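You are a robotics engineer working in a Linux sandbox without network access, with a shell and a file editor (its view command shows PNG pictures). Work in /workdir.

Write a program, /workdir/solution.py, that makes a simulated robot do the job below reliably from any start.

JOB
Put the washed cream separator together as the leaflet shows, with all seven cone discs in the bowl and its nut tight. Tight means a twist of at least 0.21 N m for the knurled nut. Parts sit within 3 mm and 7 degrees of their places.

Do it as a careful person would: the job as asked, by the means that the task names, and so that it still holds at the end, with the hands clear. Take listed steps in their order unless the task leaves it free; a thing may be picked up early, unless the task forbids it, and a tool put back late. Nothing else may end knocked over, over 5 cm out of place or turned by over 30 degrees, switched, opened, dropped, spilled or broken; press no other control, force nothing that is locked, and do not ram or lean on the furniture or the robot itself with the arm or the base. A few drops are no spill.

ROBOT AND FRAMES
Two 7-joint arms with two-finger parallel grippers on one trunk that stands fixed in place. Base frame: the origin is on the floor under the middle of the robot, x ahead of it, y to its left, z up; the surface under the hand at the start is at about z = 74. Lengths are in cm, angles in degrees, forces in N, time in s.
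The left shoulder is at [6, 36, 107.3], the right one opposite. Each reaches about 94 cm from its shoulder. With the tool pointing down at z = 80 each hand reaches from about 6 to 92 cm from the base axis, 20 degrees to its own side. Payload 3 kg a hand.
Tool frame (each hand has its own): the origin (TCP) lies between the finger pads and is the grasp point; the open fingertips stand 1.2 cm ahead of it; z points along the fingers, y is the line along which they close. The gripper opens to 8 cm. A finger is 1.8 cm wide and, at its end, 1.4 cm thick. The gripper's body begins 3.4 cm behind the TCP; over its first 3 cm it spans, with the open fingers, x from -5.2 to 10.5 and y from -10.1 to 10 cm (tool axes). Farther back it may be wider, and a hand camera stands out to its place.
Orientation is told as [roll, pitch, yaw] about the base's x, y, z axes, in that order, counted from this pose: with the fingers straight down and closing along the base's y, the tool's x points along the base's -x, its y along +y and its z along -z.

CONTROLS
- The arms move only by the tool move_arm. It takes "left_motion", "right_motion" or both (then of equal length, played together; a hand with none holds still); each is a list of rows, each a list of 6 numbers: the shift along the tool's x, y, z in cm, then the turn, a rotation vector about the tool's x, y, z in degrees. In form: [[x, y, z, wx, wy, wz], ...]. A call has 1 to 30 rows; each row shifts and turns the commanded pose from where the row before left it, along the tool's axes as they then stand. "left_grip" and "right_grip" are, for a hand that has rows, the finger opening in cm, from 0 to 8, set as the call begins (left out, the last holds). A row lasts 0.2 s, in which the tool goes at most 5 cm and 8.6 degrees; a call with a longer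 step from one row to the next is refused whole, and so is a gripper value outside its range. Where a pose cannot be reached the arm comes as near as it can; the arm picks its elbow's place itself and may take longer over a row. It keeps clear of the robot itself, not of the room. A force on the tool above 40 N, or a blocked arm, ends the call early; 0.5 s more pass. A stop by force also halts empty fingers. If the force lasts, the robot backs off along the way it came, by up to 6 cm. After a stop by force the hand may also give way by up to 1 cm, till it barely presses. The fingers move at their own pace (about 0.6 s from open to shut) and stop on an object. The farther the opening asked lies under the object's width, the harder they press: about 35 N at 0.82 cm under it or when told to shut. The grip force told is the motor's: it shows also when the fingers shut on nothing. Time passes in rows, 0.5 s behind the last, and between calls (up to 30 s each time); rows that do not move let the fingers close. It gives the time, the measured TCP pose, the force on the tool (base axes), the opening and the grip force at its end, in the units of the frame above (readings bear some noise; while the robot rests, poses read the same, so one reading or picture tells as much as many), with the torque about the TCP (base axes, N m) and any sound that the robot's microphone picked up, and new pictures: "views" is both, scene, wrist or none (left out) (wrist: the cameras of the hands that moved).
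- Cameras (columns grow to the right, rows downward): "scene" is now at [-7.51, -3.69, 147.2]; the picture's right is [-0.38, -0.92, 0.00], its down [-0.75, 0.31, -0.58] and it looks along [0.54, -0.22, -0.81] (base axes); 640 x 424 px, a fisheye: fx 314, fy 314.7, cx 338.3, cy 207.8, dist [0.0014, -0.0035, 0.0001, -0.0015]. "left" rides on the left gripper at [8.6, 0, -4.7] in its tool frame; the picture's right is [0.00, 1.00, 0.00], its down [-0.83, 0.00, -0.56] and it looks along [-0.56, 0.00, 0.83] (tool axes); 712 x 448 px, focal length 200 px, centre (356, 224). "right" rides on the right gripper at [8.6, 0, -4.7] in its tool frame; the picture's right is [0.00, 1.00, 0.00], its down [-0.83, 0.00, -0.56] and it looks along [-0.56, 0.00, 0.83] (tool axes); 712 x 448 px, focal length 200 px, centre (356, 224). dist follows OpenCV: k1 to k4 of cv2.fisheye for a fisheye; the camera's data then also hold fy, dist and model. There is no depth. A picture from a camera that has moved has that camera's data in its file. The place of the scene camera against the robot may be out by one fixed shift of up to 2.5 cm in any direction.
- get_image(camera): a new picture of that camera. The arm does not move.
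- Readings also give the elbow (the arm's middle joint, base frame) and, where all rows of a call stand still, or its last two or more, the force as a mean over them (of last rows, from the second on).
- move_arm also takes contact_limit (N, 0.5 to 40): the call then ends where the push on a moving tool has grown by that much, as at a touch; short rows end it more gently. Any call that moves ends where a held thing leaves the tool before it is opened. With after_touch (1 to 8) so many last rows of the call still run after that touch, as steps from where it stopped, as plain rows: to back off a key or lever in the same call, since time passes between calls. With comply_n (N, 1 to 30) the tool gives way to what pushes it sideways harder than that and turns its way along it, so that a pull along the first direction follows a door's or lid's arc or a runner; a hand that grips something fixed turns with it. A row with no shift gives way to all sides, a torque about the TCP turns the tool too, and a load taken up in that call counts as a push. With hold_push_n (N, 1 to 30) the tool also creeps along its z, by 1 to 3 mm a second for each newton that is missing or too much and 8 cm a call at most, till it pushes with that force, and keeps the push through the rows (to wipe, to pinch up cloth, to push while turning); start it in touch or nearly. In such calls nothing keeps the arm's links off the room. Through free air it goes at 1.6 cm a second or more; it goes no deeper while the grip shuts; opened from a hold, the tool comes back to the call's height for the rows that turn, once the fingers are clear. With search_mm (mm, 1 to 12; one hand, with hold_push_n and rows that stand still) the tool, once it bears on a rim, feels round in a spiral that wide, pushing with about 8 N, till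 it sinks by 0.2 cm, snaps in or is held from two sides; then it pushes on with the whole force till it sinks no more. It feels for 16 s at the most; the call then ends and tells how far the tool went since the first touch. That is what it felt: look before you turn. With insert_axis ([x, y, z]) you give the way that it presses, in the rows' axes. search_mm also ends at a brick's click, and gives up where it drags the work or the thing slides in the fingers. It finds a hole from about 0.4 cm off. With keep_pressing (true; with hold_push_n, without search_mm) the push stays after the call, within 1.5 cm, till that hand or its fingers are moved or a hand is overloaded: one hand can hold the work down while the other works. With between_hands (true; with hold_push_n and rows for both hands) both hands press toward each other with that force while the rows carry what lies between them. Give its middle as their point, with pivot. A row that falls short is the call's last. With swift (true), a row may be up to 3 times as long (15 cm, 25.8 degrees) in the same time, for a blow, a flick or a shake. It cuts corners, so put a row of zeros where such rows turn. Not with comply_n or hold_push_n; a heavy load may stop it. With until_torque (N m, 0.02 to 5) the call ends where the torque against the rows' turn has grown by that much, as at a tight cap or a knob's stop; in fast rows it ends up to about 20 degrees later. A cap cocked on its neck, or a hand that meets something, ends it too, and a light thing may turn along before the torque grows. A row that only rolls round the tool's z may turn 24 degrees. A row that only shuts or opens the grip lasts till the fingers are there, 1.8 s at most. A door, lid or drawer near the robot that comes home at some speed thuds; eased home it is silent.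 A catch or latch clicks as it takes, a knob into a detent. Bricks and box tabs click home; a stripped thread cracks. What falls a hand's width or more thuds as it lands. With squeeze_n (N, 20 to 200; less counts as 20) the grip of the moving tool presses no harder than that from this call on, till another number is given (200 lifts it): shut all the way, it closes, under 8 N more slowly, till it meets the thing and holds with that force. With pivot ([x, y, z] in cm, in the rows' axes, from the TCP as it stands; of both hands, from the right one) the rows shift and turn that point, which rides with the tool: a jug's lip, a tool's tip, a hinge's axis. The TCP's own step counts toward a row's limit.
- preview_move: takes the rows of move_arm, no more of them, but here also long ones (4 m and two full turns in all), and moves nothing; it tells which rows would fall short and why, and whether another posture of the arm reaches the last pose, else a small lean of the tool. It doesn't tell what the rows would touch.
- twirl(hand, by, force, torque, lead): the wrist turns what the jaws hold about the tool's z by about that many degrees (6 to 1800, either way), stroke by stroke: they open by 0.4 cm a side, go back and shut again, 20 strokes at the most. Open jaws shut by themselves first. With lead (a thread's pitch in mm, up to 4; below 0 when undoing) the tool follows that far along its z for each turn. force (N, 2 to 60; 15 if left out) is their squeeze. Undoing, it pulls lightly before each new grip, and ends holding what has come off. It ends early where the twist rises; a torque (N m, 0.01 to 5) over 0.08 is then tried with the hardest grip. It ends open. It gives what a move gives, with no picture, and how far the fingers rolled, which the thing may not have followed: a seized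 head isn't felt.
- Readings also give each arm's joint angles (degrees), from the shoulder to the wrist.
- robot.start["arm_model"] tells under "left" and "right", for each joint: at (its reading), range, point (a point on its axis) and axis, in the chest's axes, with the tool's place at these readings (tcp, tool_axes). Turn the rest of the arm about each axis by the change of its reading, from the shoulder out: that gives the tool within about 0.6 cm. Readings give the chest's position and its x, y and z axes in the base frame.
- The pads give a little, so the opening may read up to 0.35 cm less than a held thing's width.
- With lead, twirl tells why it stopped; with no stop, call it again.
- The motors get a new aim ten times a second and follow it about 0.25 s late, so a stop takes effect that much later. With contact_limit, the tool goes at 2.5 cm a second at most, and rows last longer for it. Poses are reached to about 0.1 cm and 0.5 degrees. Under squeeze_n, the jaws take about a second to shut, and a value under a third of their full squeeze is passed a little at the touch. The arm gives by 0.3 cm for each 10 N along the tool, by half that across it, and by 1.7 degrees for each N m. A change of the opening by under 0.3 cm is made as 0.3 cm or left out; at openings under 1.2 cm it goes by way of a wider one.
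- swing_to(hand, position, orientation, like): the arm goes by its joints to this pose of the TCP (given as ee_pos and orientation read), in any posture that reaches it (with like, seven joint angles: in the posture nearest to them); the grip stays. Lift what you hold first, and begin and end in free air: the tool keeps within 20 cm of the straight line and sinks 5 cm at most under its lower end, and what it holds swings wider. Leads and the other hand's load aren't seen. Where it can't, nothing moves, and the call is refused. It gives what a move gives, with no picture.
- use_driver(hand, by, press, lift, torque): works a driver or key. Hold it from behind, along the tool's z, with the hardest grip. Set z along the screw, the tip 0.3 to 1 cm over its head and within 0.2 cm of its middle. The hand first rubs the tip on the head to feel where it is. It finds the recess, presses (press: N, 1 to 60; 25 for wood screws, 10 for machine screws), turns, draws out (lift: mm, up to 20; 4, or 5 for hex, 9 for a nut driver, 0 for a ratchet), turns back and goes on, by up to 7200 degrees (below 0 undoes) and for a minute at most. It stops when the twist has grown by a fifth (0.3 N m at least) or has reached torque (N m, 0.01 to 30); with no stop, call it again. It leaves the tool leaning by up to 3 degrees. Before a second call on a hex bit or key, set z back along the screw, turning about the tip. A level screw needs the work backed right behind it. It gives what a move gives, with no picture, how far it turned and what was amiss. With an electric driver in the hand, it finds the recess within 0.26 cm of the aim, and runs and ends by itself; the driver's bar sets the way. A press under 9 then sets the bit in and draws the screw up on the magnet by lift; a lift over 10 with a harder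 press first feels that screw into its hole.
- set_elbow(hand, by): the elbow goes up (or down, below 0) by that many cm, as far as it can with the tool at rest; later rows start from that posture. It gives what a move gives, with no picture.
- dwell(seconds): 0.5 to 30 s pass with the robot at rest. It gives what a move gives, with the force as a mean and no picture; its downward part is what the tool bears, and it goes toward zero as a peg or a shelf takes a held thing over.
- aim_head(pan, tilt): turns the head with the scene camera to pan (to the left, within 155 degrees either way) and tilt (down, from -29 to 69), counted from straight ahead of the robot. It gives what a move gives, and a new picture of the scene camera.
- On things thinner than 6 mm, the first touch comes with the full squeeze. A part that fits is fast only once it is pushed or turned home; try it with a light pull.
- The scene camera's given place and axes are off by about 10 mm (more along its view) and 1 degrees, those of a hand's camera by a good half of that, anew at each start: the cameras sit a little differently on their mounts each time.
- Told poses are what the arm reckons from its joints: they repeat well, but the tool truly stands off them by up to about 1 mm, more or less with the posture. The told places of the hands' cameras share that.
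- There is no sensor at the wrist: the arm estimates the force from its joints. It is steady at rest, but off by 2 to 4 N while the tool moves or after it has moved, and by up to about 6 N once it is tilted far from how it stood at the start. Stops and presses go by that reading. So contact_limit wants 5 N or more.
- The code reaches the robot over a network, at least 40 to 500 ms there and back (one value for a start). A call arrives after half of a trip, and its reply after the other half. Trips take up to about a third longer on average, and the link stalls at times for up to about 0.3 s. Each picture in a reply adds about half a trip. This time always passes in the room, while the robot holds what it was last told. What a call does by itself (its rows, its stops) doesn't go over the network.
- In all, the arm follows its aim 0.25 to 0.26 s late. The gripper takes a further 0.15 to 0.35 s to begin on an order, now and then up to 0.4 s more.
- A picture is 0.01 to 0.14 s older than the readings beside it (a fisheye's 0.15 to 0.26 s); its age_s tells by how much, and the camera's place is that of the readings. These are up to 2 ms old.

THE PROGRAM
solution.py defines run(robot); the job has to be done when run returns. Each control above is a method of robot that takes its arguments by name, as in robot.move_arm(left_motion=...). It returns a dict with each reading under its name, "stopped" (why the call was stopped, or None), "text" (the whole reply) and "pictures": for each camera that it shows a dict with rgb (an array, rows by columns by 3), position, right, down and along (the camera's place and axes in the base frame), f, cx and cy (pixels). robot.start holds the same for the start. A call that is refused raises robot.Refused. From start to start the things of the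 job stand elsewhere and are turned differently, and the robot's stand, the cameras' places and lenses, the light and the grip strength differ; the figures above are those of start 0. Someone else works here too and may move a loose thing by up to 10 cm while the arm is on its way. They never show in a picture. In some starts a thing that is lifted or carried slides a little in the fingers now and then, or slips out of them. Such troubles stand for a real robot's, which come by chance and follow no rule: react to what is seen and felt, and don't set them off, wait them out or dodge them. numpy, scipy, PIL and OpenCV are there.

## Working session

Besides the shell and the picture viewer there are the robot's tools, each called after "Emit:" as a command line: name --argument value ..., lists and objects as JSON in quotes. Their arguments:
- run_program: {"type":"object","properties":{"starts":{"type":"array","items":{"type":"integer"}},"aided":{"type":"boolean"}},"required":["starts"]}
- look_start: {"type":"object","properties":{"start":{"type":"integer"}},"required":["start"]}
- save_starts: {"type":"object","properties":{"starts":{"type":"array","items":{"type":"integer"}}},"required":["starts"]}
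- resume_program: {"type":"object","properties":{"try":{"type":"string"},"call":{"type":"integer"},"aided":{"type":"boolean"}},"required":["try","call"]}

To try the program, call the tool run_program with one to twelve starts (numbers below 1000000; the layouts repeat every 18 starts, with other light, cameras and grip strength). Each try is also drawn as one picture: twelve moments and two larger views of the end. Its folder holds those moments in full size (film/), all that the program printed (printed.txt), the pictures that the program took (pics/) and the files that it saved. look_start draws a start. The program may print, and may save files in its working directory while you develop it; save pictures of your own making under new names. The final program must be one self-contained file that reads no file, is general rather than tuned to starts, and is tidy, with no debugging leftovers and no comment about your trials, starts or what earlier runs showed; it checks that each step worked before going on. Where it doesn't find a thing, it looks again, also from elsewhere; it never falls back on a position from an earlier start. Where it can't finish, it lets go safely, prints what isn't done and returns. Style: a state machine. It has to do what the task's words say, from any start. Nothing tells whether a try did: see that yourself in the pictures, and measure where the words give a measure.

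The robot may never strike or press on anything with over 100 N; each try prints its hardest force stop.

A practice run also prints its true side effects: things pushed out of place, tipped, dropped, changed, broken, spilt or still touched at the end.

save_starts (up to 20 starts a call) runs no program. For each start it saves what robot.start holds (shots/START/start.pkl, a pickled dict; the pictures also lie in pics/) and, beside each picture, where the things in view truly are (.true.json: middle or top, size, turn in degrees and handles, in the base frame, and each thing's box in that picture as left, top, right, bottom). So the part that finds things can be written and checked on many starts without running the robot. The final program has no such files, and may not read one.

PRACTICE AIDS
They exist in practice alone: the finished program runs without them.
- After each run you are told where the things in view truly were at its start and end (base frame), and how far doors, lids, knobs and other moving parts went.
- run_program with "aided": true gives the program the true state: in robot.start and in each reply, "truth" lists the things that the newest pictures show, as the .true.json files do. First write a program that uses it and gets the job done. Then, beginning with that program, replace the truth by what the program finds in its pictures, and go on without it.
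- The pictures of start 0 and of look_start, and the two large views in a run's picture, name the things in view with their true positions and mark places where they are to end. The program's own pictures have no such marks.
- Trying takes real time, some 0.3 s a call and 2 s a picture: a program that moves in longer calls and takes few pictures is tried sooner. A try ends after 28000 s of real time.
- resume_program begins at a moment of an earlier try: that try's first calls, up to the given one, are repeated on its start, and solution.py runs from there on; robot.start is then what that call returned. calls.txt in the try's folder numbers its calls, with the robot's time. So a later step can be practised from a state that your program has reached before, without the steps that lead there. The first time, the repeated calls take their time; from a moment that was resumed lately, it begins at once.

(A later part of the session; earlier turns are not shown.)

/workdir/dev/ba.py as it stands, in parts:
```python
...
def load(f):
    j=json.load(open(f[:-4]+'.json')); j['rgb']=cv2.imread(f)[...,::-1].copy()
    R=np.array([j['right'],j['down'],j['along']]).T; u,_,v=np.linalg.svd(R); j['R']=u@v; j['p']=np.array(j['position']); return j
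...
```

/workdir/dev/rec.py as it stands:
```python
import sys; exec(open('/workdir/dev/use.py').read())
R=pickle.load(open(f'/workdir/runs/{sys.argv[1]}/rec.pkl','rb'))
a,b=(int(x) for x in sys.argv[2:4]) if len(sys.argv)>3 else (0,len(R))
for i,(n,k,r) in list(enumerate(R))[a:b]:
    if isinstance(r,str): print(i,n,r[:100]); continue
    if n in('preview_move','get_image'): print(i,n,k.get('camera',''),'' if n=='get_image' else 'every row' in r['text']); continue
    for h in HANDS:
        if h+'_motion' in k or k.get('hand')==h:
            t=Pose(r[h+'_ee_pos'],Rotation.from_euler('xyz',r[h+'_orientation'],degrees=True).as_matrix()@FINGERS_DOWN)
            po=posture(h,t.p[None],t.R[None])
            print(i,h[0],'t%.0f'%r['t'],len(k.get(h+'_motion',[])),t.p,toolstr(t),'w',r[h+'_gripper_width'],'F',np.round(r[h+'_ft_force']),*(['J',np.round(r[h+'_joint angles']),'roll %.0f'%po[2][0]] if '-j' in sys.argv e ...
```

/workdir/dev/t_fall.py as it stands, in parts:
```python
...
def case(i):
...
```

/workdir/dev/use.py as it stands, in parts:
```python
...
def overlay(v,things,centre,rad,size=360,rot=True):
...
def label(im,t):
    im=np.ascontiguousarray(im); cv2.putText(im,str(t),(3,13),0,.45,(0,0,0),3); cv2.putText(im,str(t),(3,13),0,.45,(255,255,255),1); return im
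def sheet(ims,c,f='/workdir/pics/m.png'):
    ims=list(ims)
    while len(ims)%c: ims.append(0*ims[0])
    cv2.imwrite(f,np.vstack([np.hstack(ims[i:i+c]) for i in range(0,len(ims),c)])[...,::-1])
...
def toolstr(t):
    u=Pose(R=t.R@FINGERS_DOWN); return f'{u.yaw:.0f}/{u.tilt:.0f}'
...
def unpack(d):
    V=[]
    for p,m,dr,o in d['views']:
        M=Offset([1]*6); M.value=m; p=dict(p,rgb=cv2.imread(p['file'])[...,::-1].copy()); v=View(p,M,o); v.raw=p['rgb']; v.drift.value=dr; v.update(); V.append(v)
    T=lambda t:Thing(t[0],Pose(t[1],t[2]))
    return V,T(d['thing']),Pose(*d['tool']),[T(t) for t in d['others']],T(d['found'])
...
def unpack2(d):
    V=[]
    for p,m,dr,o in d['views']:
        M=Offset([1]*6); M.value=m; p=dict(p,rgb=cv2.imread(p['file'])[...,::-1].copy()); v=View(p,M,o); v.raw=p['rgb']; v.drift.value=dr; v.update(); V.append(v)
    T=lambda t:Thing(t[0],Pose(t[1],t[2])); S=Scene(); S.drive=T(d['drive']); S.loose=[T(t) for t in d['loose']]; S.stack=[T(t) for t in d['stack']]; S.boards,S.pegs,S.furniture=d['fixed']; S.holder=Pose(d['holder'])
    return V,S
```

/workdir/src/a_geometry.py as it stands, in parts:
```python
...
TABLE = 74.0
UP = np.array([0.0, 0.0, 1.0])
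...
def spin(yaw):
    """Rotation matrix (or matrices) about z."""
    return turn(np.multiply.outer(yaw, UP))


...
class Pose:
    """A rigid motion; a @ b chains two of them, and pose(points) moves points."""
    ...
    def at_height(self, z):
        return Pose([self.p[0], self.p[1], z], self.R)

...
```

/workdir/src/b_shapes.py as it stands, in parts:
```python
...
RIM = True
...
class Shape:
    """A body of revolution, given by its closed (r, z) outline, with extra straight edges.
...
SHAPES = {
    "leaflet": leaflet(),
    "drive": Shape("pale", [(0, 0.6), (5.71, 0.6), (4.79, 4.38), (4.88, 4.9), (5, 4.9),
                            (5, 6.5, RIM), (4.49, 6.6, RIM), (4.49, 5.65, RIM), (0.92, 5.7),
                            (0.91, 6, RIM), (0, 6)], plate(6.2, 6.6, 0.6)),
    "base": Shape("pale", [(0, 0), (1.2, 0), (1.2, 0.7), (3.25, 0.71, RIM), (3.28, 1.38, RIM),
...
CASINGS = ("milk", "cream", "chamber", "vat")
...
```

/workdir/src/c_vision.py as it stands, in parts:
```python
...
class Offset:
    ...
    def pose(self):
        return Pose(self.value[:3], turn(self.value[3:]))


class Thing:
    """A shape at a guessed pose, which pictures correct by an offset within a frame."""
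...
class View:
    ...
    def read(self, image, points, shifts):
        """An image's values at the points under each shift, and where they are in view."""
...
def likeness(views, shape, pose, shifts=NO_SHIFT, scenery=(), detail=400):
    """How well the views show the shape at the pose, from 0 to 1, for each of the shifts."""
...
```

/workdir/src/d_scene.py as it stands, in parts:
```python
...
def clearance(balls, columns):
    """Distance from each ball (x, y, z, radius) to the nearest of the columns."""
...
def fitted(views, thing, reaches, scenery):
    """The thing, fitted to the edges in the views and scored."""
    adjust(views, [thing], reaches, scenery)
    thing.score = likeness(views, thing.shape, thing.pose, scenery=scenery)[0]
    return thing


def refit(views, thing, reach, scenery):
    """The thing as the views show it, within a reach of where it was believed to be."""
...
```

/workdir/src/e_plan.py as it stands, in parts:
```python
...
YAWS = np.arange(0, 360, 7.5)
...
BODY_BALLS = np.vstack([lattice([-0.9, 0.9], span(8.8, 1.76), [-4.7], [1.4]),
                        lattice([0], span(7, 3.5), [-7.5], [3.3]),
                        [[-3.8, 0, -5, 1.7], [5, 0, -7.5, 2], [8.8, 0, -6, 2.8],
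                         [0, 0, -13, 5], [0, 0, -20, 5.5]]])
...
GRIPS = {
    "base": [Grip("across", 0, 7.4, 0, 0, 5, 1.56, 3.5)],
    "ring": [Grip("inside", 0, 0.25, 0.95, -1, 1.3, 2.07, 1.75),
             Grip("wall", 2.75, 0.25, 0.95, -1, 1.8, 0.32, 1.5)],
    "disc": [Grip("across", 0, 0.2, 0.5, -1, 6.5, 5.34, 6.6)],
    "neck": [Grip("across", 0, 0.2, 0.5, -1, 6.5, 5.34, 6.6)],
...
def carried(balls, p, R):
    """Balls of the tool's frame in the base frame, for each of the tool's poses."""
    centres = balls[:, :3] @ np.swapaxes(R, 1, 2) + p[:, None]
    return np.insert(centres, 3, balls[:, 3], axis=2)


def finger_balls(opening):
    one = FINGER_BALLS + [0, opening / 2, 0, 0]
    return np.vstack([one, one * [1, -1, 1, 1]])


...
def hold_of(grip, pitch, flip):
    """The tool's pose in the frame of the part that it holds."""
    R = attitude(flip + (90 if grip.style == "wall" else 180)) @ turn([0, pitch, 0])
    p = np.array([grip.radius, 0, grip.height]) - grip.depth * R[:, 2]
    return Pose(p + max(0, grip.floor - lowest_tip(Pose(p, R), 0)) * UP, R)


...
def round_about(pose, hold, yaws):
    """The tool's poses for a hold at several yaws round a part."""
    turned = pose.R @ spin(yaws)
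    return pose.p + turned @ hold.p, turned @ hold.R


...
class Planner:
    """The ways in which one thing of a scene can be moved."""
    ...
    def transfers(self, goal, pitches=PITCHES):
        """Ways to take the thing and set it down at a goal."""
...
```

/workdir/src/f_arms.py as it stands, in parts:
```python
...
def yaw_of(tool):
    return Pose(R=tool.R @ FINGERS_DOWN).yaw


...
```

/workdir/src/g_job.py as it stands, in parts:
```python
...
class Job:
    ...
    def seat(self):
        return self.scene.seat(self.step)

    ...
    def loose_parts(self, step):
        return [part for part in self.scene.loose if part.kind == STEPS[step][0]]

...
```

View /workdir/pics/m.png

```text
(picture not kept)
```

```bash
cd /workdir; export OMP_NUM_THREADS=1; cat > /tmp/b.py <<'EOF'
exec(open('/workdir/dev/use.py').read())
_,S=unpack2(pickle.load(open('/tmp/s81.pkl','rb'))); t=[x for x in S.loose if x.kind=='disc'][0]; print(t.pose.p,t.pose.tilt,[(x.kind,x.pose.p) for x in S.loose if x.kind in('stopper','nut')])
for flat in (0,1):
    if flat: t.pose=Pose(t.pose.at_height(74).p)
    P=Planner(S,t); print([(round(p.cost),p.hand,toolstr(p.pick)) for p in P.transfers(S.seat(8))],[(round(p.cost),p.hand,toolstr(p.pick)) for p in P.transfers(t.pose)])
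g=GRIPS['disc'][0]
for pitch in (0,16,29):
    p,R=round_about(t.pose,hold_of(g,pitch,0),YAWS); print('pitch',pitch)
    print(' body',clearance(carried(BODY_BALLS,p,R),P.everything).min(1).round(1)); print(' fing',clearance(carried(finger_balls(g.before),p,R),P.everything).min(1).round(1))
ims=[]
for f in sorted(glob.glob('/workdir/dev/stop/*.pkl')):
    for d in pickle.load(open(f,'rb'))[1:2]:
        V,th,tool,oth,fo=unpack(d); vat=[o for o in oth if o.kind=='vat'][0]; v2=fitted(V,Thing('vat',vat.pose,(1,1,.01,.05,.05,1)),(3,2,1.5),[fo])
        print(d['name'],'vat',vat.pose.p,'refit d',v2.pose.p-vat.pose.p,'drift',V[0].drift.value,'tip',fo.pose.p-vat.pose.p)
        ims+=[label(overlay(V[0],[fo,vat],vat.pose(3.2*UP),2.2,300),d['name'])]
sheet(ims,4)
EOF
python3 /tmp/b.py
```

```text
[69.63  0.61 73.94] 5.3455685767121865 [('stopper', array([76.37,  3.7 , 75.06])), ('nut', array([ 49.39, -14.81,  73.97]))]
[] []
[(1, 'right', '52/0'), (2, 'right', '30/8'), (5, 'right', '52/8'), (7, 'left', '30/8'), (9, 'right', '38/16'), (9, 'left', '30/16'), (10, 'right', '165/16'), (11, 'left', '52/8'), (15, 'left', '45/16')] [(1, 'right', '52/0'), (2, 'right', '30/8'), (2, 'left', '30/8'), (3, 'left', '45/0'), (6, 'left', '52/8'), (9, 'right', '52/8')]
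pitch 0
 body [ 0.1 -0.9 -1.7 -2.2 -2.1 -1.4 -0.5  0.5  0.6 -0.3 -0.5 -0.5 -1.  -2.  -2.9 -3.6 -3.4 -2.5 -1.6 -0.7  0.2 -0.1 -0.5 -0.6 -0.5  0.1  0.9  1.1  1.1  1.3  1.5  1.7  0.6 -0.3 -0.5 -0.5 -1.  -2.  -2.9
 -3.6 -3.4 -2.5 -1.6 -0.7  0.2  1.1  1.7  1. ]
 fing [ 1.3  1.7  2.2  2.6  2.9  2.4  1.8  1.2  0.7  0.2 -0.2 -0.6 -0.9 -1.  -1.1 -1.2 -1.2 -1.2 -1.2 -0.9 -0.5 -0.1  0.3  0.8  1.3  1.7  2.2  2.6  2.9  2.4  1.8  1.2  0.7  0.2 -0.2 -0.6 -0.9 -1.  -1.1
 -1.2 -1.2 -1.2 -1.2 -0.9 -0.5 -0.1  0.3  0.8]
pitch 16
 body [-0.5 -1.4 -2.1 -2.4 -2.4 -1.8 -1.  -0.2 -0.8 -0.9 -0.7 -0.4  0.2  0.2 -0.7 -1.6 -2.6 -3.5 -3.8 -2.8 -1.9 -0.9 -0.4 -0.   0.4  0.4 -0.1 -0.3 -0.2  0.1  0.6  0.2 -0.2 -0.6 -1.3 -2.3 -3.2 -3.9 -3.1
 -2.2 -1.2 -0.3  0.6  1.5  2.   1.9  1.2  0.3]
 fing [ 1.2  1.7  2.1  2.6  2.4  1.9  1.5  1.1  0.7  0.3 -0.1 -0.5 -0.8 -1.  -1.1 -1.2 -1.2 -1.1 -1.1 -0.9 -0.6 -0.4  0.1  0.6  1.1  1.5  2.   2.5  2.6  2.   1.5  1.   0.5  0.  -0.4 -0.6 -0.9 -1.1 -1.1
 -1.1 -1.2 -1.2 -1.2 -1.  -0.5 -0.2  0.3  0.7]
pitch 29
 body [ 0.5  0.2 -0.1 -0.2 -0.2  0.  -0.4 -0.8 -1.6 -1.1 -0.7 -0.   1.1  1.7  0.7 -0.2 -1.2 -2.  -2.9 -3.6 -3.1 -2.2 -1.9 -1.7 -1.3 -1.2 -1.5 -1.5 -1.5 -1.4 -1.1 -1.5 -1.8 -1.9 -2.6 -3.4 -3.3 -2.5 -1.7
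 -0.7 -0.3  0.2  0.9  0.8  0.6  0.5  0.5  0.5]
 fing [ 1.2  1.6  2.1  2.3  1.8  1.4  1.1  0.7  0.5  0.3 -0.1 -0.5 -0.8 -1.  -1.1 -1.2 -1.3 -1.3 -1.3 -1.  -0.6 -0.5 -0.1  0.4  0.9  1.4  1.9  2.3  2.1  1.5  1.   0.5  0.2 -0.1 -0.5 -0.6 -1.  -1.2 -1.3
 -1.3 -1.3 -1.2 -1.2 -1.  -0.4 -0.2  0.2  0.7]
026_start72 vat [65.94 -6.97 91.28] refit d [-0.03  0.01  0.  ] drift [-0.04 -0.02  0.    0.02 -0.02 -0.02] tip [0.07 0.   3.63]
026_start73 vat [56.02 -1.96 91.28] refit d [ 0.02 -0.   -0.  ] drift [-0.02 -0.08 -0.02 -0.01  0.01  0.03] tip [0.06 0.01 3.67]
026_start74 vat [66.   -2.03 91.28] refit d [-0. -0.  0.] drift [-0.   -0.02  0.01 -0.   -0.   -0.  ] tip [-0.04  0.08  3.64]
026_start75 vat [51.04 -1.97 91.28] refit d [ 0.   -0.01 -0.01] drift [-0.01 -0.04 -0.02 -0.01 -0.01 -0.01] tip [-0.02 -0.05  3.65]
026_start76 vat [ 66.   -12.02  91.28] refit d [ 0.04 -0.03 -0.01] drift [-0.   -0.07 -0.03 -0.01 -0.01  0.  ] tip [0.11 0.02 3.7 ]
026_start77 vat [65.96 -1.98 91.29] refit d [-0.01  0.01  0.01] drift [-0.    0.07  0.04  0.   -0.   -0.01] tip [0.08 0.06 3.68]
026_start78 vat [70.99  3.   91.29] refit d [-0.01 -0.02 -0.  ] drift [ 0.12 -0.03  0.    0.01 -0.   -0.  ] tip [ 0.06 -0.    3.7 ]
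026_start80 vat [70.96 -2.1  91.29] refit d [-0.01 -0.05 -0.01] drift [ 0.09 -0.04  0.01 -0.   -0.   -0.03] tip [-0.   -0.01  3.7 ]
```

View /workdir/pics/m.png

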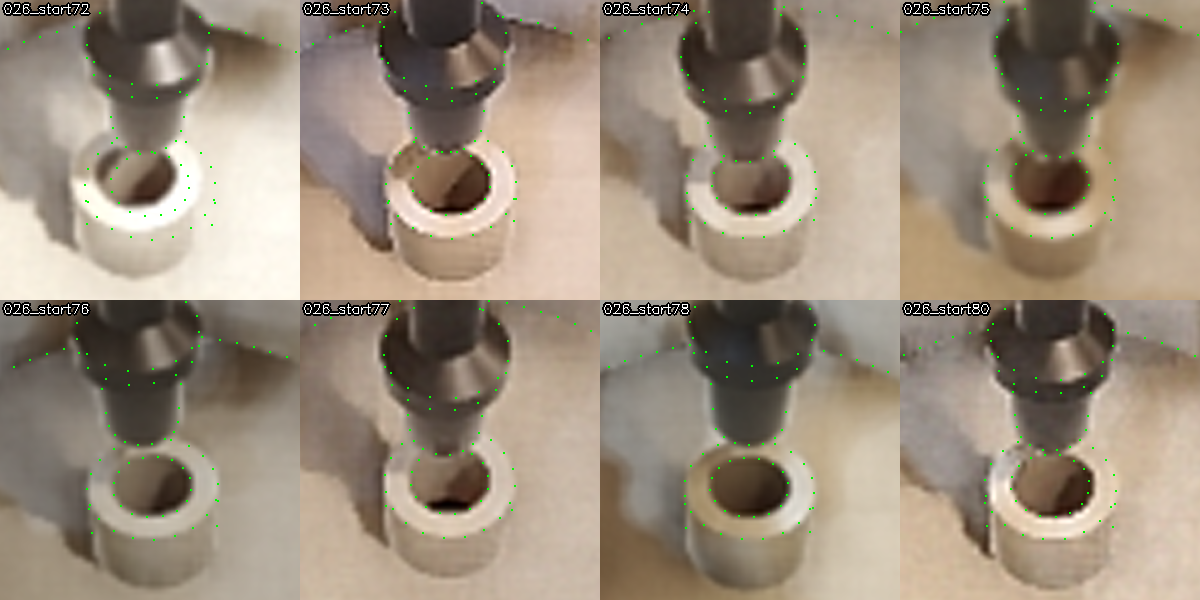

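```bash
cd /workdir; export OMP_NUM_THREADS=1; cat > /tmp/b.py <<'EOF'
exec(open('/workdir/dev/replay.py').read())
SHAPES['outlet']=Shape('pale',[(1,1.1),(1,2.36,RIM),(0.6,2.37,RIM),(0.6,1.1)])
ims=[]
for f in sorted(glob.glob('/workdir/dev/stop/*.pkl')):
    for d in pickle.load(open(f,'rb'))[:2]:
        V,th,tool,oth,fo=unpack(d); vat=[o for o in oth if o.kind=='vat'][0]; v2=refit(V,vat,0.6,[fo]); o=refit(V,Thing('outlet',vat.pose),0.6,[fo]); Y=spin(yaw_of(tool))
        print(d['name'],d['i'],'score0 %.2f'%likeness(V,vat.shape,vat.pose,scenery=[fo])[0],'vat d',(v2.pose.p-vat.pose.p)@Y,'%.2f'%v2.score,'outlet d',(o.pose.p-vat.pose.p)@Y,'%.2f'%o.score)
        if d['name'].endswith('72'):
            ims+=[overlay(V[0],[fo,vat],vat.pose(4*UP),9.5,640)]
            print([(t.kind,t.pose.p) for t in oth if t.kind in CASINGS+('drive',)])
sheet(ims,2)
EOF
python3 /tmp/b.py; sed -n '/STEP 12/,/STEP 17/p' runs/026_start72/log.txt | grep "seated\|foot" | cut -c1-120; python3 dev/rec.py 026_start72 309 322
```

```text
026_start72 328 score0 0.44 vat d [ 0.14  0.17 -0.02] 0.59 outlet d [ 0.11  0.16 -0.  ] 0.73
[('drive', array([65.94, -6.97, 73.98])), ('milk', array([66.  , -6.98, 79.88])), ('cream', array([66.03, -6.88, 84.88])), ('chamber', array([66.  , -6.92, 88.58])), ('vat', array([65.94, -6.97, 91.28]))]
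026_start72 331 score0 0.33 vat d [ 0.17  0.22 -0.01] 0.55 outlet d [0.16 0.22 0.  ] 0.65
[('drive', array([65.94, -6.97, 73.98])), ('milk', array([66.  , -6.98, 79.88])), ('cream', array([66.03, -6.88, 84.88])), ('chamber', array([66.  , -6.92, 88.58])), ('vat', array([65.94, -6.97, 91.28]))]
026_start73 311 score0 0.60 vat d [ 0.01  0.01 -0.01] 0.60 outlet d [0.02 0.02 0.  ] 0.69
026_start73 314 score0 0.56 vat d [ 0.02  0.01 -0.01] 0.57 outlet d [ 0.02  0.01 -0.  ] 0.62
026_start74 336 score0 0.56 vat d [-0. -0. -0.] 0.56 outlet d [ 0.01  0.   -0.  ] 0.72
026_start74 339 score0 0.55 vat d [-0.   -0.01  0.  ] 0.55 outlet d [ 0.01 -0.    0.  ] 0.64
026_start75 344 score0 0.59 vat d [ 0.   -0.01 -0.  ] 0.59 outlet d [ 0. -0. -0.] 0.59
026_start75 347 score0 0.58 vat d [ 0.01 -0.01 -0.02] 0.59 outlet d [-0. -0. -0.] 0.55
026_start76 319 score0 0.55 vat d [ 0.03  0.   -0.01] 0.56 outlet d [ 0.02 -0.   -0.  ] 0.73
026_start76 322 score0 0.51 vat d [ 0.05 -0.   -0.02] 0.54 outlet d [ 0.04 -0.01 -0.  ] 0.65
026_start77 346 score0 0.58 vat d [-0.01  0.    0.02] 0.58 outlet d [ 0.02  0.   -0.  ] 0.74
026_start77 349 score0 0.54 vat d [-0.01  0.    0.03] 0.55 outlet d [0.03 0.01 0.  ] 0.64
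026_start78 341 score0 0.59 vat d [-0.   -0.01 -0.  ] 0.60 outlet d [ 0.   -0.01  0.  ] 0.70
026_start78 344 score0 0.62 vat d [-0.   -0.02 -0.  ] 0.63 outlet d [ 0.01 -0.01 -0.  ] 0.67
026_start80 324 score0 0.55 vat d [ 0.   -0.04  0.  ] 0.56 outlet d [ 0.   -0.04 -0.  ] 0.69
026_start80 327 score0 0.49 vat d [ 0.01 -0.05 -0.02] 0.54 outlet d [ 0.01 -0.05  0.  ] 0.58
  foot 0.12 xy [0.1  0.03]
  #254 refit_seated milk score 0.57 d [ 0.08 -0.01  0.07] rot [0.1 0.4 0.2] 
  foot -0.00 xy [0.05 0.09]
  #270 refit_seated cream score 0.61 d [0.09 0.12 0.08] rot [-0.7 -0.   0. ] 
  foot -0.02 xy [0.04 0.1 ]
  #284 refit_seated chamber score 0.67 d [0.03 0.03 0.14] rot [-0.3 -0.2  0. ] 
  foot 0.07 xy [0.02 0.03]
  #301 refit_seated float score 0.70 d [-0.02  0.03  0.09] rot [0.  1.2 0. ] 
  foot 0.07 xy [-0.    0.01]
  #315 refit_seated vat score 0.44 d [ 0.04 -0.    0.2 ] rot [ 0.   0.7 -0. ] 
309 r t687 23 [ 68.4  -13.32  98.96] 22/1 w 0.28 F [ 0.  1. -1.]  
310 get_image right 
311 r t689 3 [ 68.47 -13.21  97.85] 23/0 w 0.28 F [ 0.  0. -1.] {'contact_limit': 7.0} 
312 r t692 10 [ 68.49 -13.21  96.82] 23/1 w 0.28 F [0. 1. 0.] {'contact_limit': 6} , as far along as the tool got
313 r t693 1 [ 68.48 -13.21  96.81] 23/1 w 1.78 F [-0.  1.  0.] {'right_grip': 1.8} 
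314 r t694 4 [ 68.49 -13.22 102.8 ] 23/1 w 1.78 F [ 1.  2. -1.] {'right_grip': 1.8} 
315 get_image right 
316 get_image right 
317 preview_move  True
318 r t699 9 [ 63.95  -6.22 105.3 ] -20/0 w 8.01 F [-0.  1. -0.] {'right_grip': 8.0} 
319 get_image right 
320 r t705 15 [ 32.01 -45.92 108.  ] -0/0 w 8.01 F [ 1.  2. -0.]  
321 preview_move  True
```

View /workdir/pics/m.png

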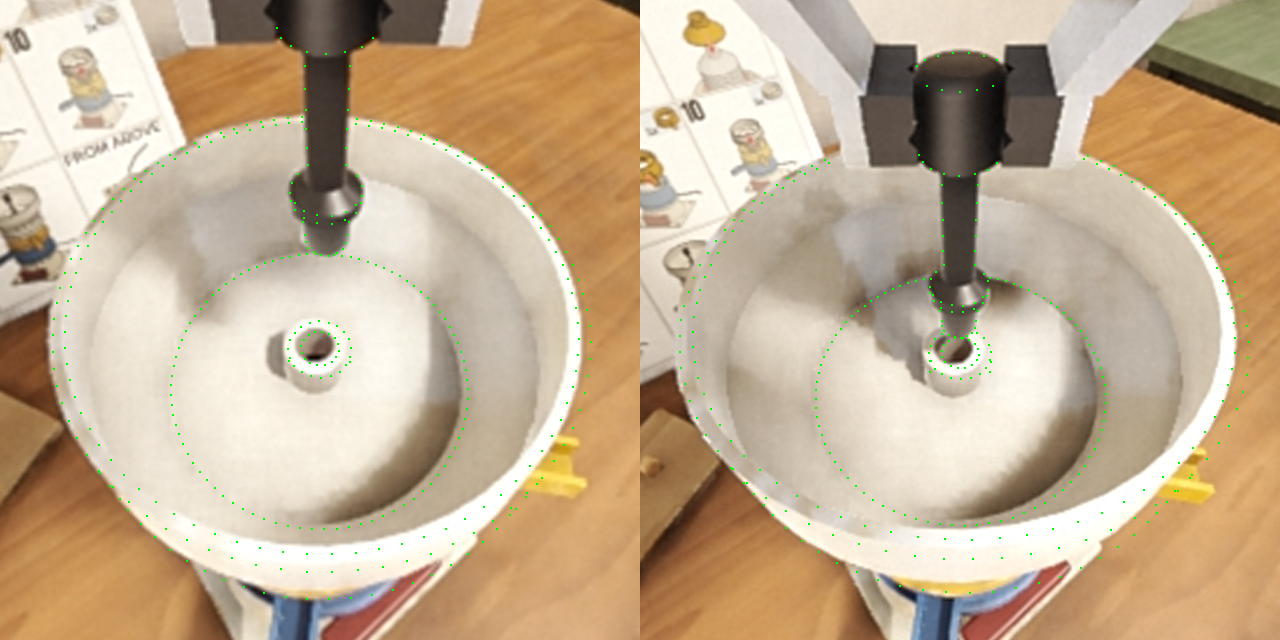

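```bash
cd /workdir; export OMP_NUM_THREADS=1; (for k in disc ring nut; do timeout 180 python3 dev/t_fall.py $k 0 54; done > /tmp/f1.txt & for k in float hood base; do timeout 180 python3 dev/t_fall.py $k 0 36; done > /tmp/f2.txt; wait); cat /tmp/f1.txt /tmp/f2.txt | sed -E 's/ [0-9]+:ok[0-9]*//g' | cut -c1-400; grep -h -B0 "anyhow" runs/02[1236]_*/log.txt | awk '{for(i=1;i<=NF;i++) if($i=="score" && $(i+1)>0.375) print}' | sed -E 's/ +/ /g; s/3 at \[[^]]*\]//' | cut -c1-110
```

```text
disc 0.0 fail 42 of 54 0s each 0:NONE 1:NONE 2:NONE 4:NONE 6:NONE 7:NONE 8:NONE 9:NONE 11:NONE 13:NONE 14:NONE 15:NONE 16:NONE 17:NONE 19:NONE 20:NONE 23:NONE 24:NONE 25:NONE 27:NONE 28:NONE 29:NONE 31:NONE 32:NONE 33:NONE 34:NONE 35:NONE 36:NONE 37:NONE 38:NONE 39:NONE 40:NONE 42:NONE 43:NONE 44:NONE 45:NONE 47:NONE 48:NONE 50:NONE 51:NONE 52:NONE 53:NONE
ring 0.0 fail 24 of 54 1s each 0:NONE 1:NONE 3:NONE 4:NONE 6:0(47)>ok 7:NONE 9:0(53)>ok 14:NONE 15:NONE 17:NONE 22:0(40)>ok 23:NONE 24:NONE 25:NONE 28:NONE 29:NONE 32:0(17)>ok 33:0(16)>ok 36:NONE 37:NONE 38:NONE 39:NONE 40:0(28)>ok 41:NONE 42:NONE 43:NONE 44:NONE 45:NONE 47:0(14)>ok 50:NONE 52:NONE
nut 0.0 fail 1 of 54 0s each 15:0(42)>ok 20:NONE 38:0(45)>ok
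float 0.0 fail 3 of 36 0s each 1:NONE 19:NONE 22:NONE
hood 0.0 fail 2 of 36 0s each 6:NONE 8:NONE
base 0.0 fail 1 of 36 0s each 8:0(33)>ok 22:NONE 24:0(51)>ok
 #53 anyhow base  -> [82.87 -2.84 78.67] tilt 0 score 0.58 err [-0.13 -0.04 0.07] truetilt 0
 #216 anyhow nut  -> [ 47.08 -16.34 74.67] tilt 1 score 0.69 
 #220 anyhow hood  -> [75.53 42.64 77.1 ] tilt 0 score 0.63 err [-0.07 0.04 0.1 ] truetilt 0
 #257 anyhow hood  -> [75.63 42.92 77.08] tilt 0 score 0.62 err [-0.07 0.02 0.08] truetilt 0
 #292 anyhow hood  -> [82.26 41.76 77.07] tilt 1 score 0.63 err [-0.14 -0.04 0.07] truetilt 0
 #392 anyhow cream  -> [66.12 -6.35 87.28] tilt 3 score 0.68 err [ 0.03 -0.03 -0.03] truetilt 3
 #417 anyhow chamber  -> [ 60.79 -38.13 75.67] tilt 1 score 0.74 err [ 0.19 0.07 -0.03] truetilt 0
 #71 anyhow base  -> [ 88.56 -16.34 75.32] tilt 123 score 0.45 err [-0.14 1.16 -0.78] truetilt 108
 #101 anyhow milk  -> [ 77.09 -23.71 76.86] tilt 0 score 0.62 err [0.15 0.06 0.06] truetilt 0
 #122 anyhow milk  -> [ 73.58 -31.87 76.85] tilt 0 score 0.62 err [0.05 0.07 0.05] truetilt 0
 #165 anyhow cream  -> [ 58.12 -25.58 76.17] tilt 1 score 0.68 err [ 0.06 -0.01 -0.01] truetilt 0
 #209 anyhow chamber  -> [ 62.91 -48.22 75.74] tilt 1 score 0.73 err [0.11 0.08 0.04] truetilt 0
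 #253 anyhow float  -> [ 44.93 -14.9 74.8 ] tilt 1 score 0.65 err [ 0.13 -0. 0. ] truetilt 0
 #302 anyhow vat  -> [ 82.89 -47.42 77.09] tilt 0 score 0.70 err [ 0.09 0.08 -0.01] truetilt 0
 #350 anyhow stopper  -> [76.8 23.77 76.03] tilt 110 score 0.43 
 #428 anyhow stopper  -> [75.25 19.44 77.26] tilt 89 score 0.41 
 #461 anyhow stopper  -> [74.58 17.56 76.86] tilt 92 score 0.38 
 #263 anyhow milk  -> [ 64.06 -14.89 77.71] tilt 10 score 0.65 err [ 0.08 -0. 0.05] truetilt 9
 #286 anyhow milk  -> [ 66.62 -20.21 76.89] tilt 0 score 0.66 err [0.01 0.01 0.1 ] truetilt 0
 #329 anyhow cream  -> [ 49.65 -18.77 76.18] tilt 0 score 0.65 err [-0.05 0.06 -0.02] truetilt 0
 #373 anyhow chamber  -> [ 57.67 -37.52 75.75] tilt 1 score 0.69 err [-0.03 0.08 0.05] truetilt 0
 #417 anyhow float  -> [69.74 -2.08 74.81] tilt 2 score 0.60 err [0.14 0.02 0.01] truetilt 0
 #467 anyhow vat  -> [ 73.99 -37.45 77.13] tilt 0 score 0.68 err [-0.01 0.05 0.03] truetilt 0
 #515 anyhow stopper  -> [68.63 29.52 78.81] tilt 1 score 0.56 
 #64 anyhow base  -> [64.11 -7.79 78.63] tilt 0 score 0.62 err [0.11 0.11 0.03] truetilt 0
 #112 anyhow ring  -> [61.61 16.14 75.92] tilt 14 score 0.73 err [-0.09 -0.06 0.02] truetilt 13
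 #159 anyhow disc  -> [45.56 6.61 77.36] tilt 39 score 0.53 err [-0.14 0.01 0.06] truetilt 39
 #240 anyhow disc 1 at [29.44 37.96 77.31] -> [29.38 36.98 78.24] tilt 61 score 0.57 err [-9.12 7.68 1.24] tru
 #353 anyhow disc  -> [42.67 11.12 75.88] tilt 178 score 0.73 err [-0.03 -0.18 0.08] truetilt 180
 #455 anyhow disc 1 at [29.51 33.67 76.93] -> [26.32 36.04 77.75] tilt 133 score 0.40 err [-16.28 24.64 1.95] 
 #542 anyhow disc 1 at [29.85 36.43 77.53] -> [28.76 34.49 76.32] tilt 68 score 0.38 err [-13.84 23.09 0.52] t
 #950 anyhow disc  -> [37.43 46.75 74.89] tilt 178 score 0.71 
 #982 anyhow disc  -> [36.94 47.32 74.97] tilt 179 score 0.73 
 #1014 anyhow disc  -> [36.92 48.01 74.91] tilt 178 score 0.72 err [ 0.02 -0.19 0.11] truetilt 180
 #1046 anyhow disc  -> [37.07 47.44 74.94] tilt 178 score 0.73 err [-0.03 -0.16 0.14] truetilt 180
 #1087 anyhow disc  -> [37.25 46.37 74.95] tilt 178 score 0.72 
 #1128 anyhow disc  -> [36.57 46.37 74.89] tilt 178 score 0.72 err [ 0.07 -0.23 0.09] truetilt 180
 #1160 anyhow disc  -> [37.13 46.04 74.94] tilt 178 score 0.71 err [ 0.03 -0.16 0.14] truetilt 180
 #1192 anyhow disc  -> [36.8 46.96 74.93] tilt 179 score 0.71 
 #1224 anyhow disc  -> [41.22 41.28 74.98] tilt 179 score 0.74 err [ 0.02 -0.22 0.18] truetilt 180
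 #1265 anyhow neck  -> [38.17 7.5 77.3 ] tilt 1 score 0.67 err [-0.03 -0.2 -0.1 ] truetilt 0
 #1617 anyhow milk  -> [ 66.01 -24.17 76.83] tilt 0 score 0.63 err [0.14 0.1 0.03] truetilt 0
 #1664 anyhow cream  -> [ 46.69 -25.96 76.13] tilt 0 score 0.70 err [ 0.09 0.01 -0.06] truetilt 0
 #1719 anyhow chamber  -> [ 34.51 -46.57 75.72] tilt 0 score 0.71 err [0.11 0.03 0.02] truetilt 0
 #1765 anyhow float  -> [ 38.68 -11.11 74.75] tilt 0 score 0.64 err [ 0.18 -0.01 -0.05] truetilt 0
 #1817 anyhow vat  -> [ 52.86 -49.75 77.12] tilt 0 score 0.69 err [ 0.06 -0.05 0.02] truetilt 0
 #1871 anyhow stopper  -> [62.7 25.51 78.75] tilt 0 score 0.52 
 #62 anyhow base  -> [ 75.45 -10.16 78.81] tilt 5 score 0.58 err [-0.15 -0.16 0.11] truetilt 5
 #122 anyhow ring  -> [75.46 3.4 76.09] tilt 1 score 0.72 err [-0.04 -0. -0.01] truetilt 0
 #170 anyhow disc  -> [55.92 4.35 76.85] tilt 2 score 0.63 err [-0.08 -0.05 -0.15] truetilt 0
 #228 anyhow disc  -> [47.82 12.3 77.34] tilt 40 score 0.61 err [-0.08 0. -0.06] truetilt 40
 #299 anyhow disc  -> [55.4 18.83 76.89] tilt 1 score 0.60 err [ 0. 0.03 -0.11] truetilt 0
 #358 anyhow neck  -> [48.45 -3.25 77.51] tilt 0 score 0.68 err [-0.15 -0.15 0.11] truetilt 0
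 #401 anyhow hood  -> [71.01 28.36 77. ] tilt 0 score 0.66 err [ 0.01 -0.04 0. ] truetilt 0
 #431 anyhow hood  -> [70.83 28.32 77. ] tilt 0 score 0.63 err [ 0.03 0.02 -0. ] truetilt 0
 #475 anyhow nut  -> [ 63.75 -29.91 74.67] tilt 2 score 0.66 
 #535 anyhow milk  -> [ 77.29 -31.68 77. ] tilt 0 score 0.66 err [-0.11 -0.1 0.22] truetilt 0
 #581 anyhow cream  -> [ 51.6 -44.04 76.24] tilt 0 score 0.74 err [-0.2 -0.02 0.06] truetilt 0
 #628 anyhow chamber  -> [ 50.29 -64.66 75.8 ] tilt 0 score 0.74 err [-0.21 0.04 0.1 ] truetilt 0
 #672 anyhow float  -> [ 44.16 -23.39 74.94] tilt 1 score 0.67 err [-0.24 -0.09 0.14] truetilt 0
 #719 anyhow vat  -> [ 77.21 -48.31 77.14] tilt 1 score 0.71 err [-0.19 -0.01 0.04] truetilt 0
 #767 anyhow stopper  -> [80.51 9.13 75.37] tilt 98 score 0.41 
 #316 anyhow milk  -> [ 60.31 -34.37 76.89] tilt 0 score 0.62 err [-0.01 0.1 0.09] truetilt 0
 #360 anyhow cream  -> [ 38.8 -35.09 76.21] tilt 0 score 0.69 err [-0.03 0.01 0.02] truetilt 0
 #410 anyhow chamber  -> [ 40.28 -62.33 75.79] tilt 0 score 0.73 err [-0.02 0.07 0.09] truetilt 0
 #454 anyhow float  -> [35.33 -8.8 74.85] tilt 1 score 0.68 err [0.03 0.1 0.05] truetilt 0
 #504 anyhow vat  -> [ 66.11 -56.88 77.15] tilt 0 score 0.70 err [0.01 0.02 0.05] truetilt 0
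 #572 anyhow stopper  -> [58.93 14.29 78.59] tilt 1 score 0.55 
 #87 anyhow base  -> [79.06 11.33 76.45] tilt 106 score 0.42 err [-0.04 0.23 0.35] truetilt 108
 #122 anyhow milk  -> [ 65.87 -26.99 76.93] tilt 0 score 0.62 err [-0.05 0.04 0.13] truetilt 0
 #152 anyhow milk  -> [ 61.8 -19.3 76.9] tilt 0 score 0.60 err [-0.12 -0.02 0.11] truetilt 0
 #195 anyhow cream  -> [ 41.81 -23.1 76.22] tilt 0 score 0.70 err [-0.09 -0. 0.02] truetilt 0
 #239 anyhow chamber  -> [ 41.56 -36. 75.81] tilt 0 score 0.71 err [-0.04 -0. 0.11] truetilt 0
 #284 anyhow float  -> [44.75 2.43 74.74] tilt 8 score 0.63 err [-0.05 0.13 -0.06] truetilt 0
 #338 anyhow vat  -> [ 66.53 -49.42 77.14] tilt 0 score 0.68 err [-0.07 -0.02 0.04] truetilt 0
 #239 anyhow nut  -> [52.03 13.45 74.66] tilt 3 score 0.72 
 #308 anyhow milk  -> [ 52.11 -11.01 76.84] tilt 0 score 0.51 
 #213 anyhow nut  -> [ 56.54 -31.96 74.64] tilt 2 score 0.69 
 #70 anyhow cream  -> [ 42.81 -24.06 76.17] tilt 0 score 0.74 
 #101 anyhow base  -> [77.59 26.97 78.64] tilt 0 score 0.63 
 #251 anyhow milk  -> [ 55.74 -37.89 76.92] tilt 0 score 0.63 
 #392 anyhow stopper  -> [56.78 15.68 75.6 ] tilt 97 score 0.39 
 #213 anyhow hood  -> [70.94 31.57 76.96] tilt 0 score 0.65 
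 #173 anyhow disc  -> [55.58 25.38 75.03] tilt 178 score 0.79 
 #207 anyhow disc  -> [61.91 40.8 75.02] tilt 179 score 0.76 
 #240 anyhow disc  -> [64.47 41.02 75.01] tilt 179 score 0.78 
 #269 anyhow disc  -> [72.57 42.33 75.01] tilt 179 score 0.78 
 #302 anyhow disc  -> [67.54 41.87 75.05] tilt 179 score 0.77 
 #336 anyhow disc  -> [63.3 43.37 74.85] tilt 2 score 0.61 
 #365 anyhow disc  -> [61.74 37.02 74.87] tilt 1 score 0.60 
 #502 anyhow chamber  -> [ 34.81 -53.3 75.75] tilt 0 score 0.73 
 #451 anyhow stopper  -> [65.02 -5.1 93.28] tilt 85 score 0.48 
 #66 anyhow base  -> [82.18 0.99 78.7 ] tilt 0 score 0.56 
 #149 anyhow disc  -> [69.66 0.54 74.79] tilt 5 score 0.69 
```

```bash
cd /workdir; export OMP_NUM_THREADS=1; cat > /tmp/b.py <<'EOF'
import sys; __name__='x'
exec(open('/workdir/dev/t_fall.py').read())
for i in range(N):
    J,S,p=case(i); t=J.loose_parts(J.step)[0]; P=Planner(S,t); g=GRIPS[kind][0]
    pp,R=round_about(t.pose,hold_of(g,0,0),YAWS); b=clearance(carried(BODY_BALLS,pp,R),P.everything).min(1); f=clearance(carried(finger_balls(g.before),pp,R),P.everything).min(1)
    print(i,p.p,'board dist %.1f'%clearance(np.array([[*p.p[:2],TABLE,0]]),S.boards)[0],'body max %.2f fing max %.2f both %d'%(b.max(),f.max(),((b>.3)&(f>.05)).sum()),len(P.transfers(J.seat)))
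EOF
python3 /tmp/b.py disc 0 14; python3 /tmp/b.py ring 0 10
```

```text
0 [51.49 16.39 75.  ] board dist -1.0 body max 0.80 fing max -0.53 both 0 0
1 [56.56 12.52 75.  ] board dist -0.3 body max 1.00 fing max -0.53 both 0 0
2 [61.37 16.73 75.  ] board dist -1.0 body max 1.16 fing max -0.53 both 0 0
3 [33.98 20.06 74.  ] board dist 3.6 body max 2.30 fing max 2.43 both 11 10
4 [53.27 12.21 75.  ] board dist -0.3 body max 0.75 fing max -0.53 both 0 0
5 [68.32 33.82 74.  ] board dist 3.3 body max 1.46 fing max 1.07 both 5 5
6 [76.85 27.54 75.  ] board dist 0.1 body max 2.54 fing max -0.53 both 0 0
7 [67.41 18.45 75.  ] board dist -0.6 body max 0.98 fing max -0.53 both 0 0
8 [63.63 25.72 75.  ] board dist -1.0 body max 0.72 fing max -0.53 both 0 0
9 [56.86 12.07 75.  ] board dist -1.0 body max 0.69 fing max -0.53 both 0 0
10 [47.83  3.69 75.  ] board dist 0.5 body max 1.27 fing max 0.95 both 4 7
11 [56.35 23.2  75.  ] board dist -1.0 body max 0.94 fing max -0.53 both 0 0
12 [40.47  3.17 74.  ] board dist 4.1 body max 2.07 fing max 2.99 both 10 10
13 [46.03 15.96 75.  ] board dist -1.0 body max 0.99 fing max -0.53 both 0 0
0 [73.62 14.38 75.  ] board dist -0.8 body max 0.73 fing max -0.03 both 0 0
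1 [70.98 24.93 75.  ] board dist -0.9 body max 0.21 fing max -0.03 both 0 0
2 [75.41 16.67 75.  ] board dist 0.4 body max 2.35 fing max -0.03 both 0 5
3 [60.95 21.06 75.  ] board dist -1.0 body max 2.92 fing max -0.03 both 0 0
4 [80.91 10.54 75.  ] board dist -1.0 body max 2.20 fing max -0.03 both 0 0
5 [80.9  22.24 74.  ] board dist 3.4 body max 3.50 fing max 2.42 both 26 5
6 [91.69 13.6  74.  ] board dist 8.1 body max 0.36 fing max 3.21 both 2 0
7 [78.11 18.27 75.  ] board dist -1.0 body max 2.44 fing max -0.03 both 0 0
8 [86.43 18.74 74.  ] board dist 6.1 body max 3.40 fing max 5.08 both 42 3
9 [87.06 -4.52 75.  ] board dist 0.4 body max 1.52 fing max -0.03 both 0 0
```

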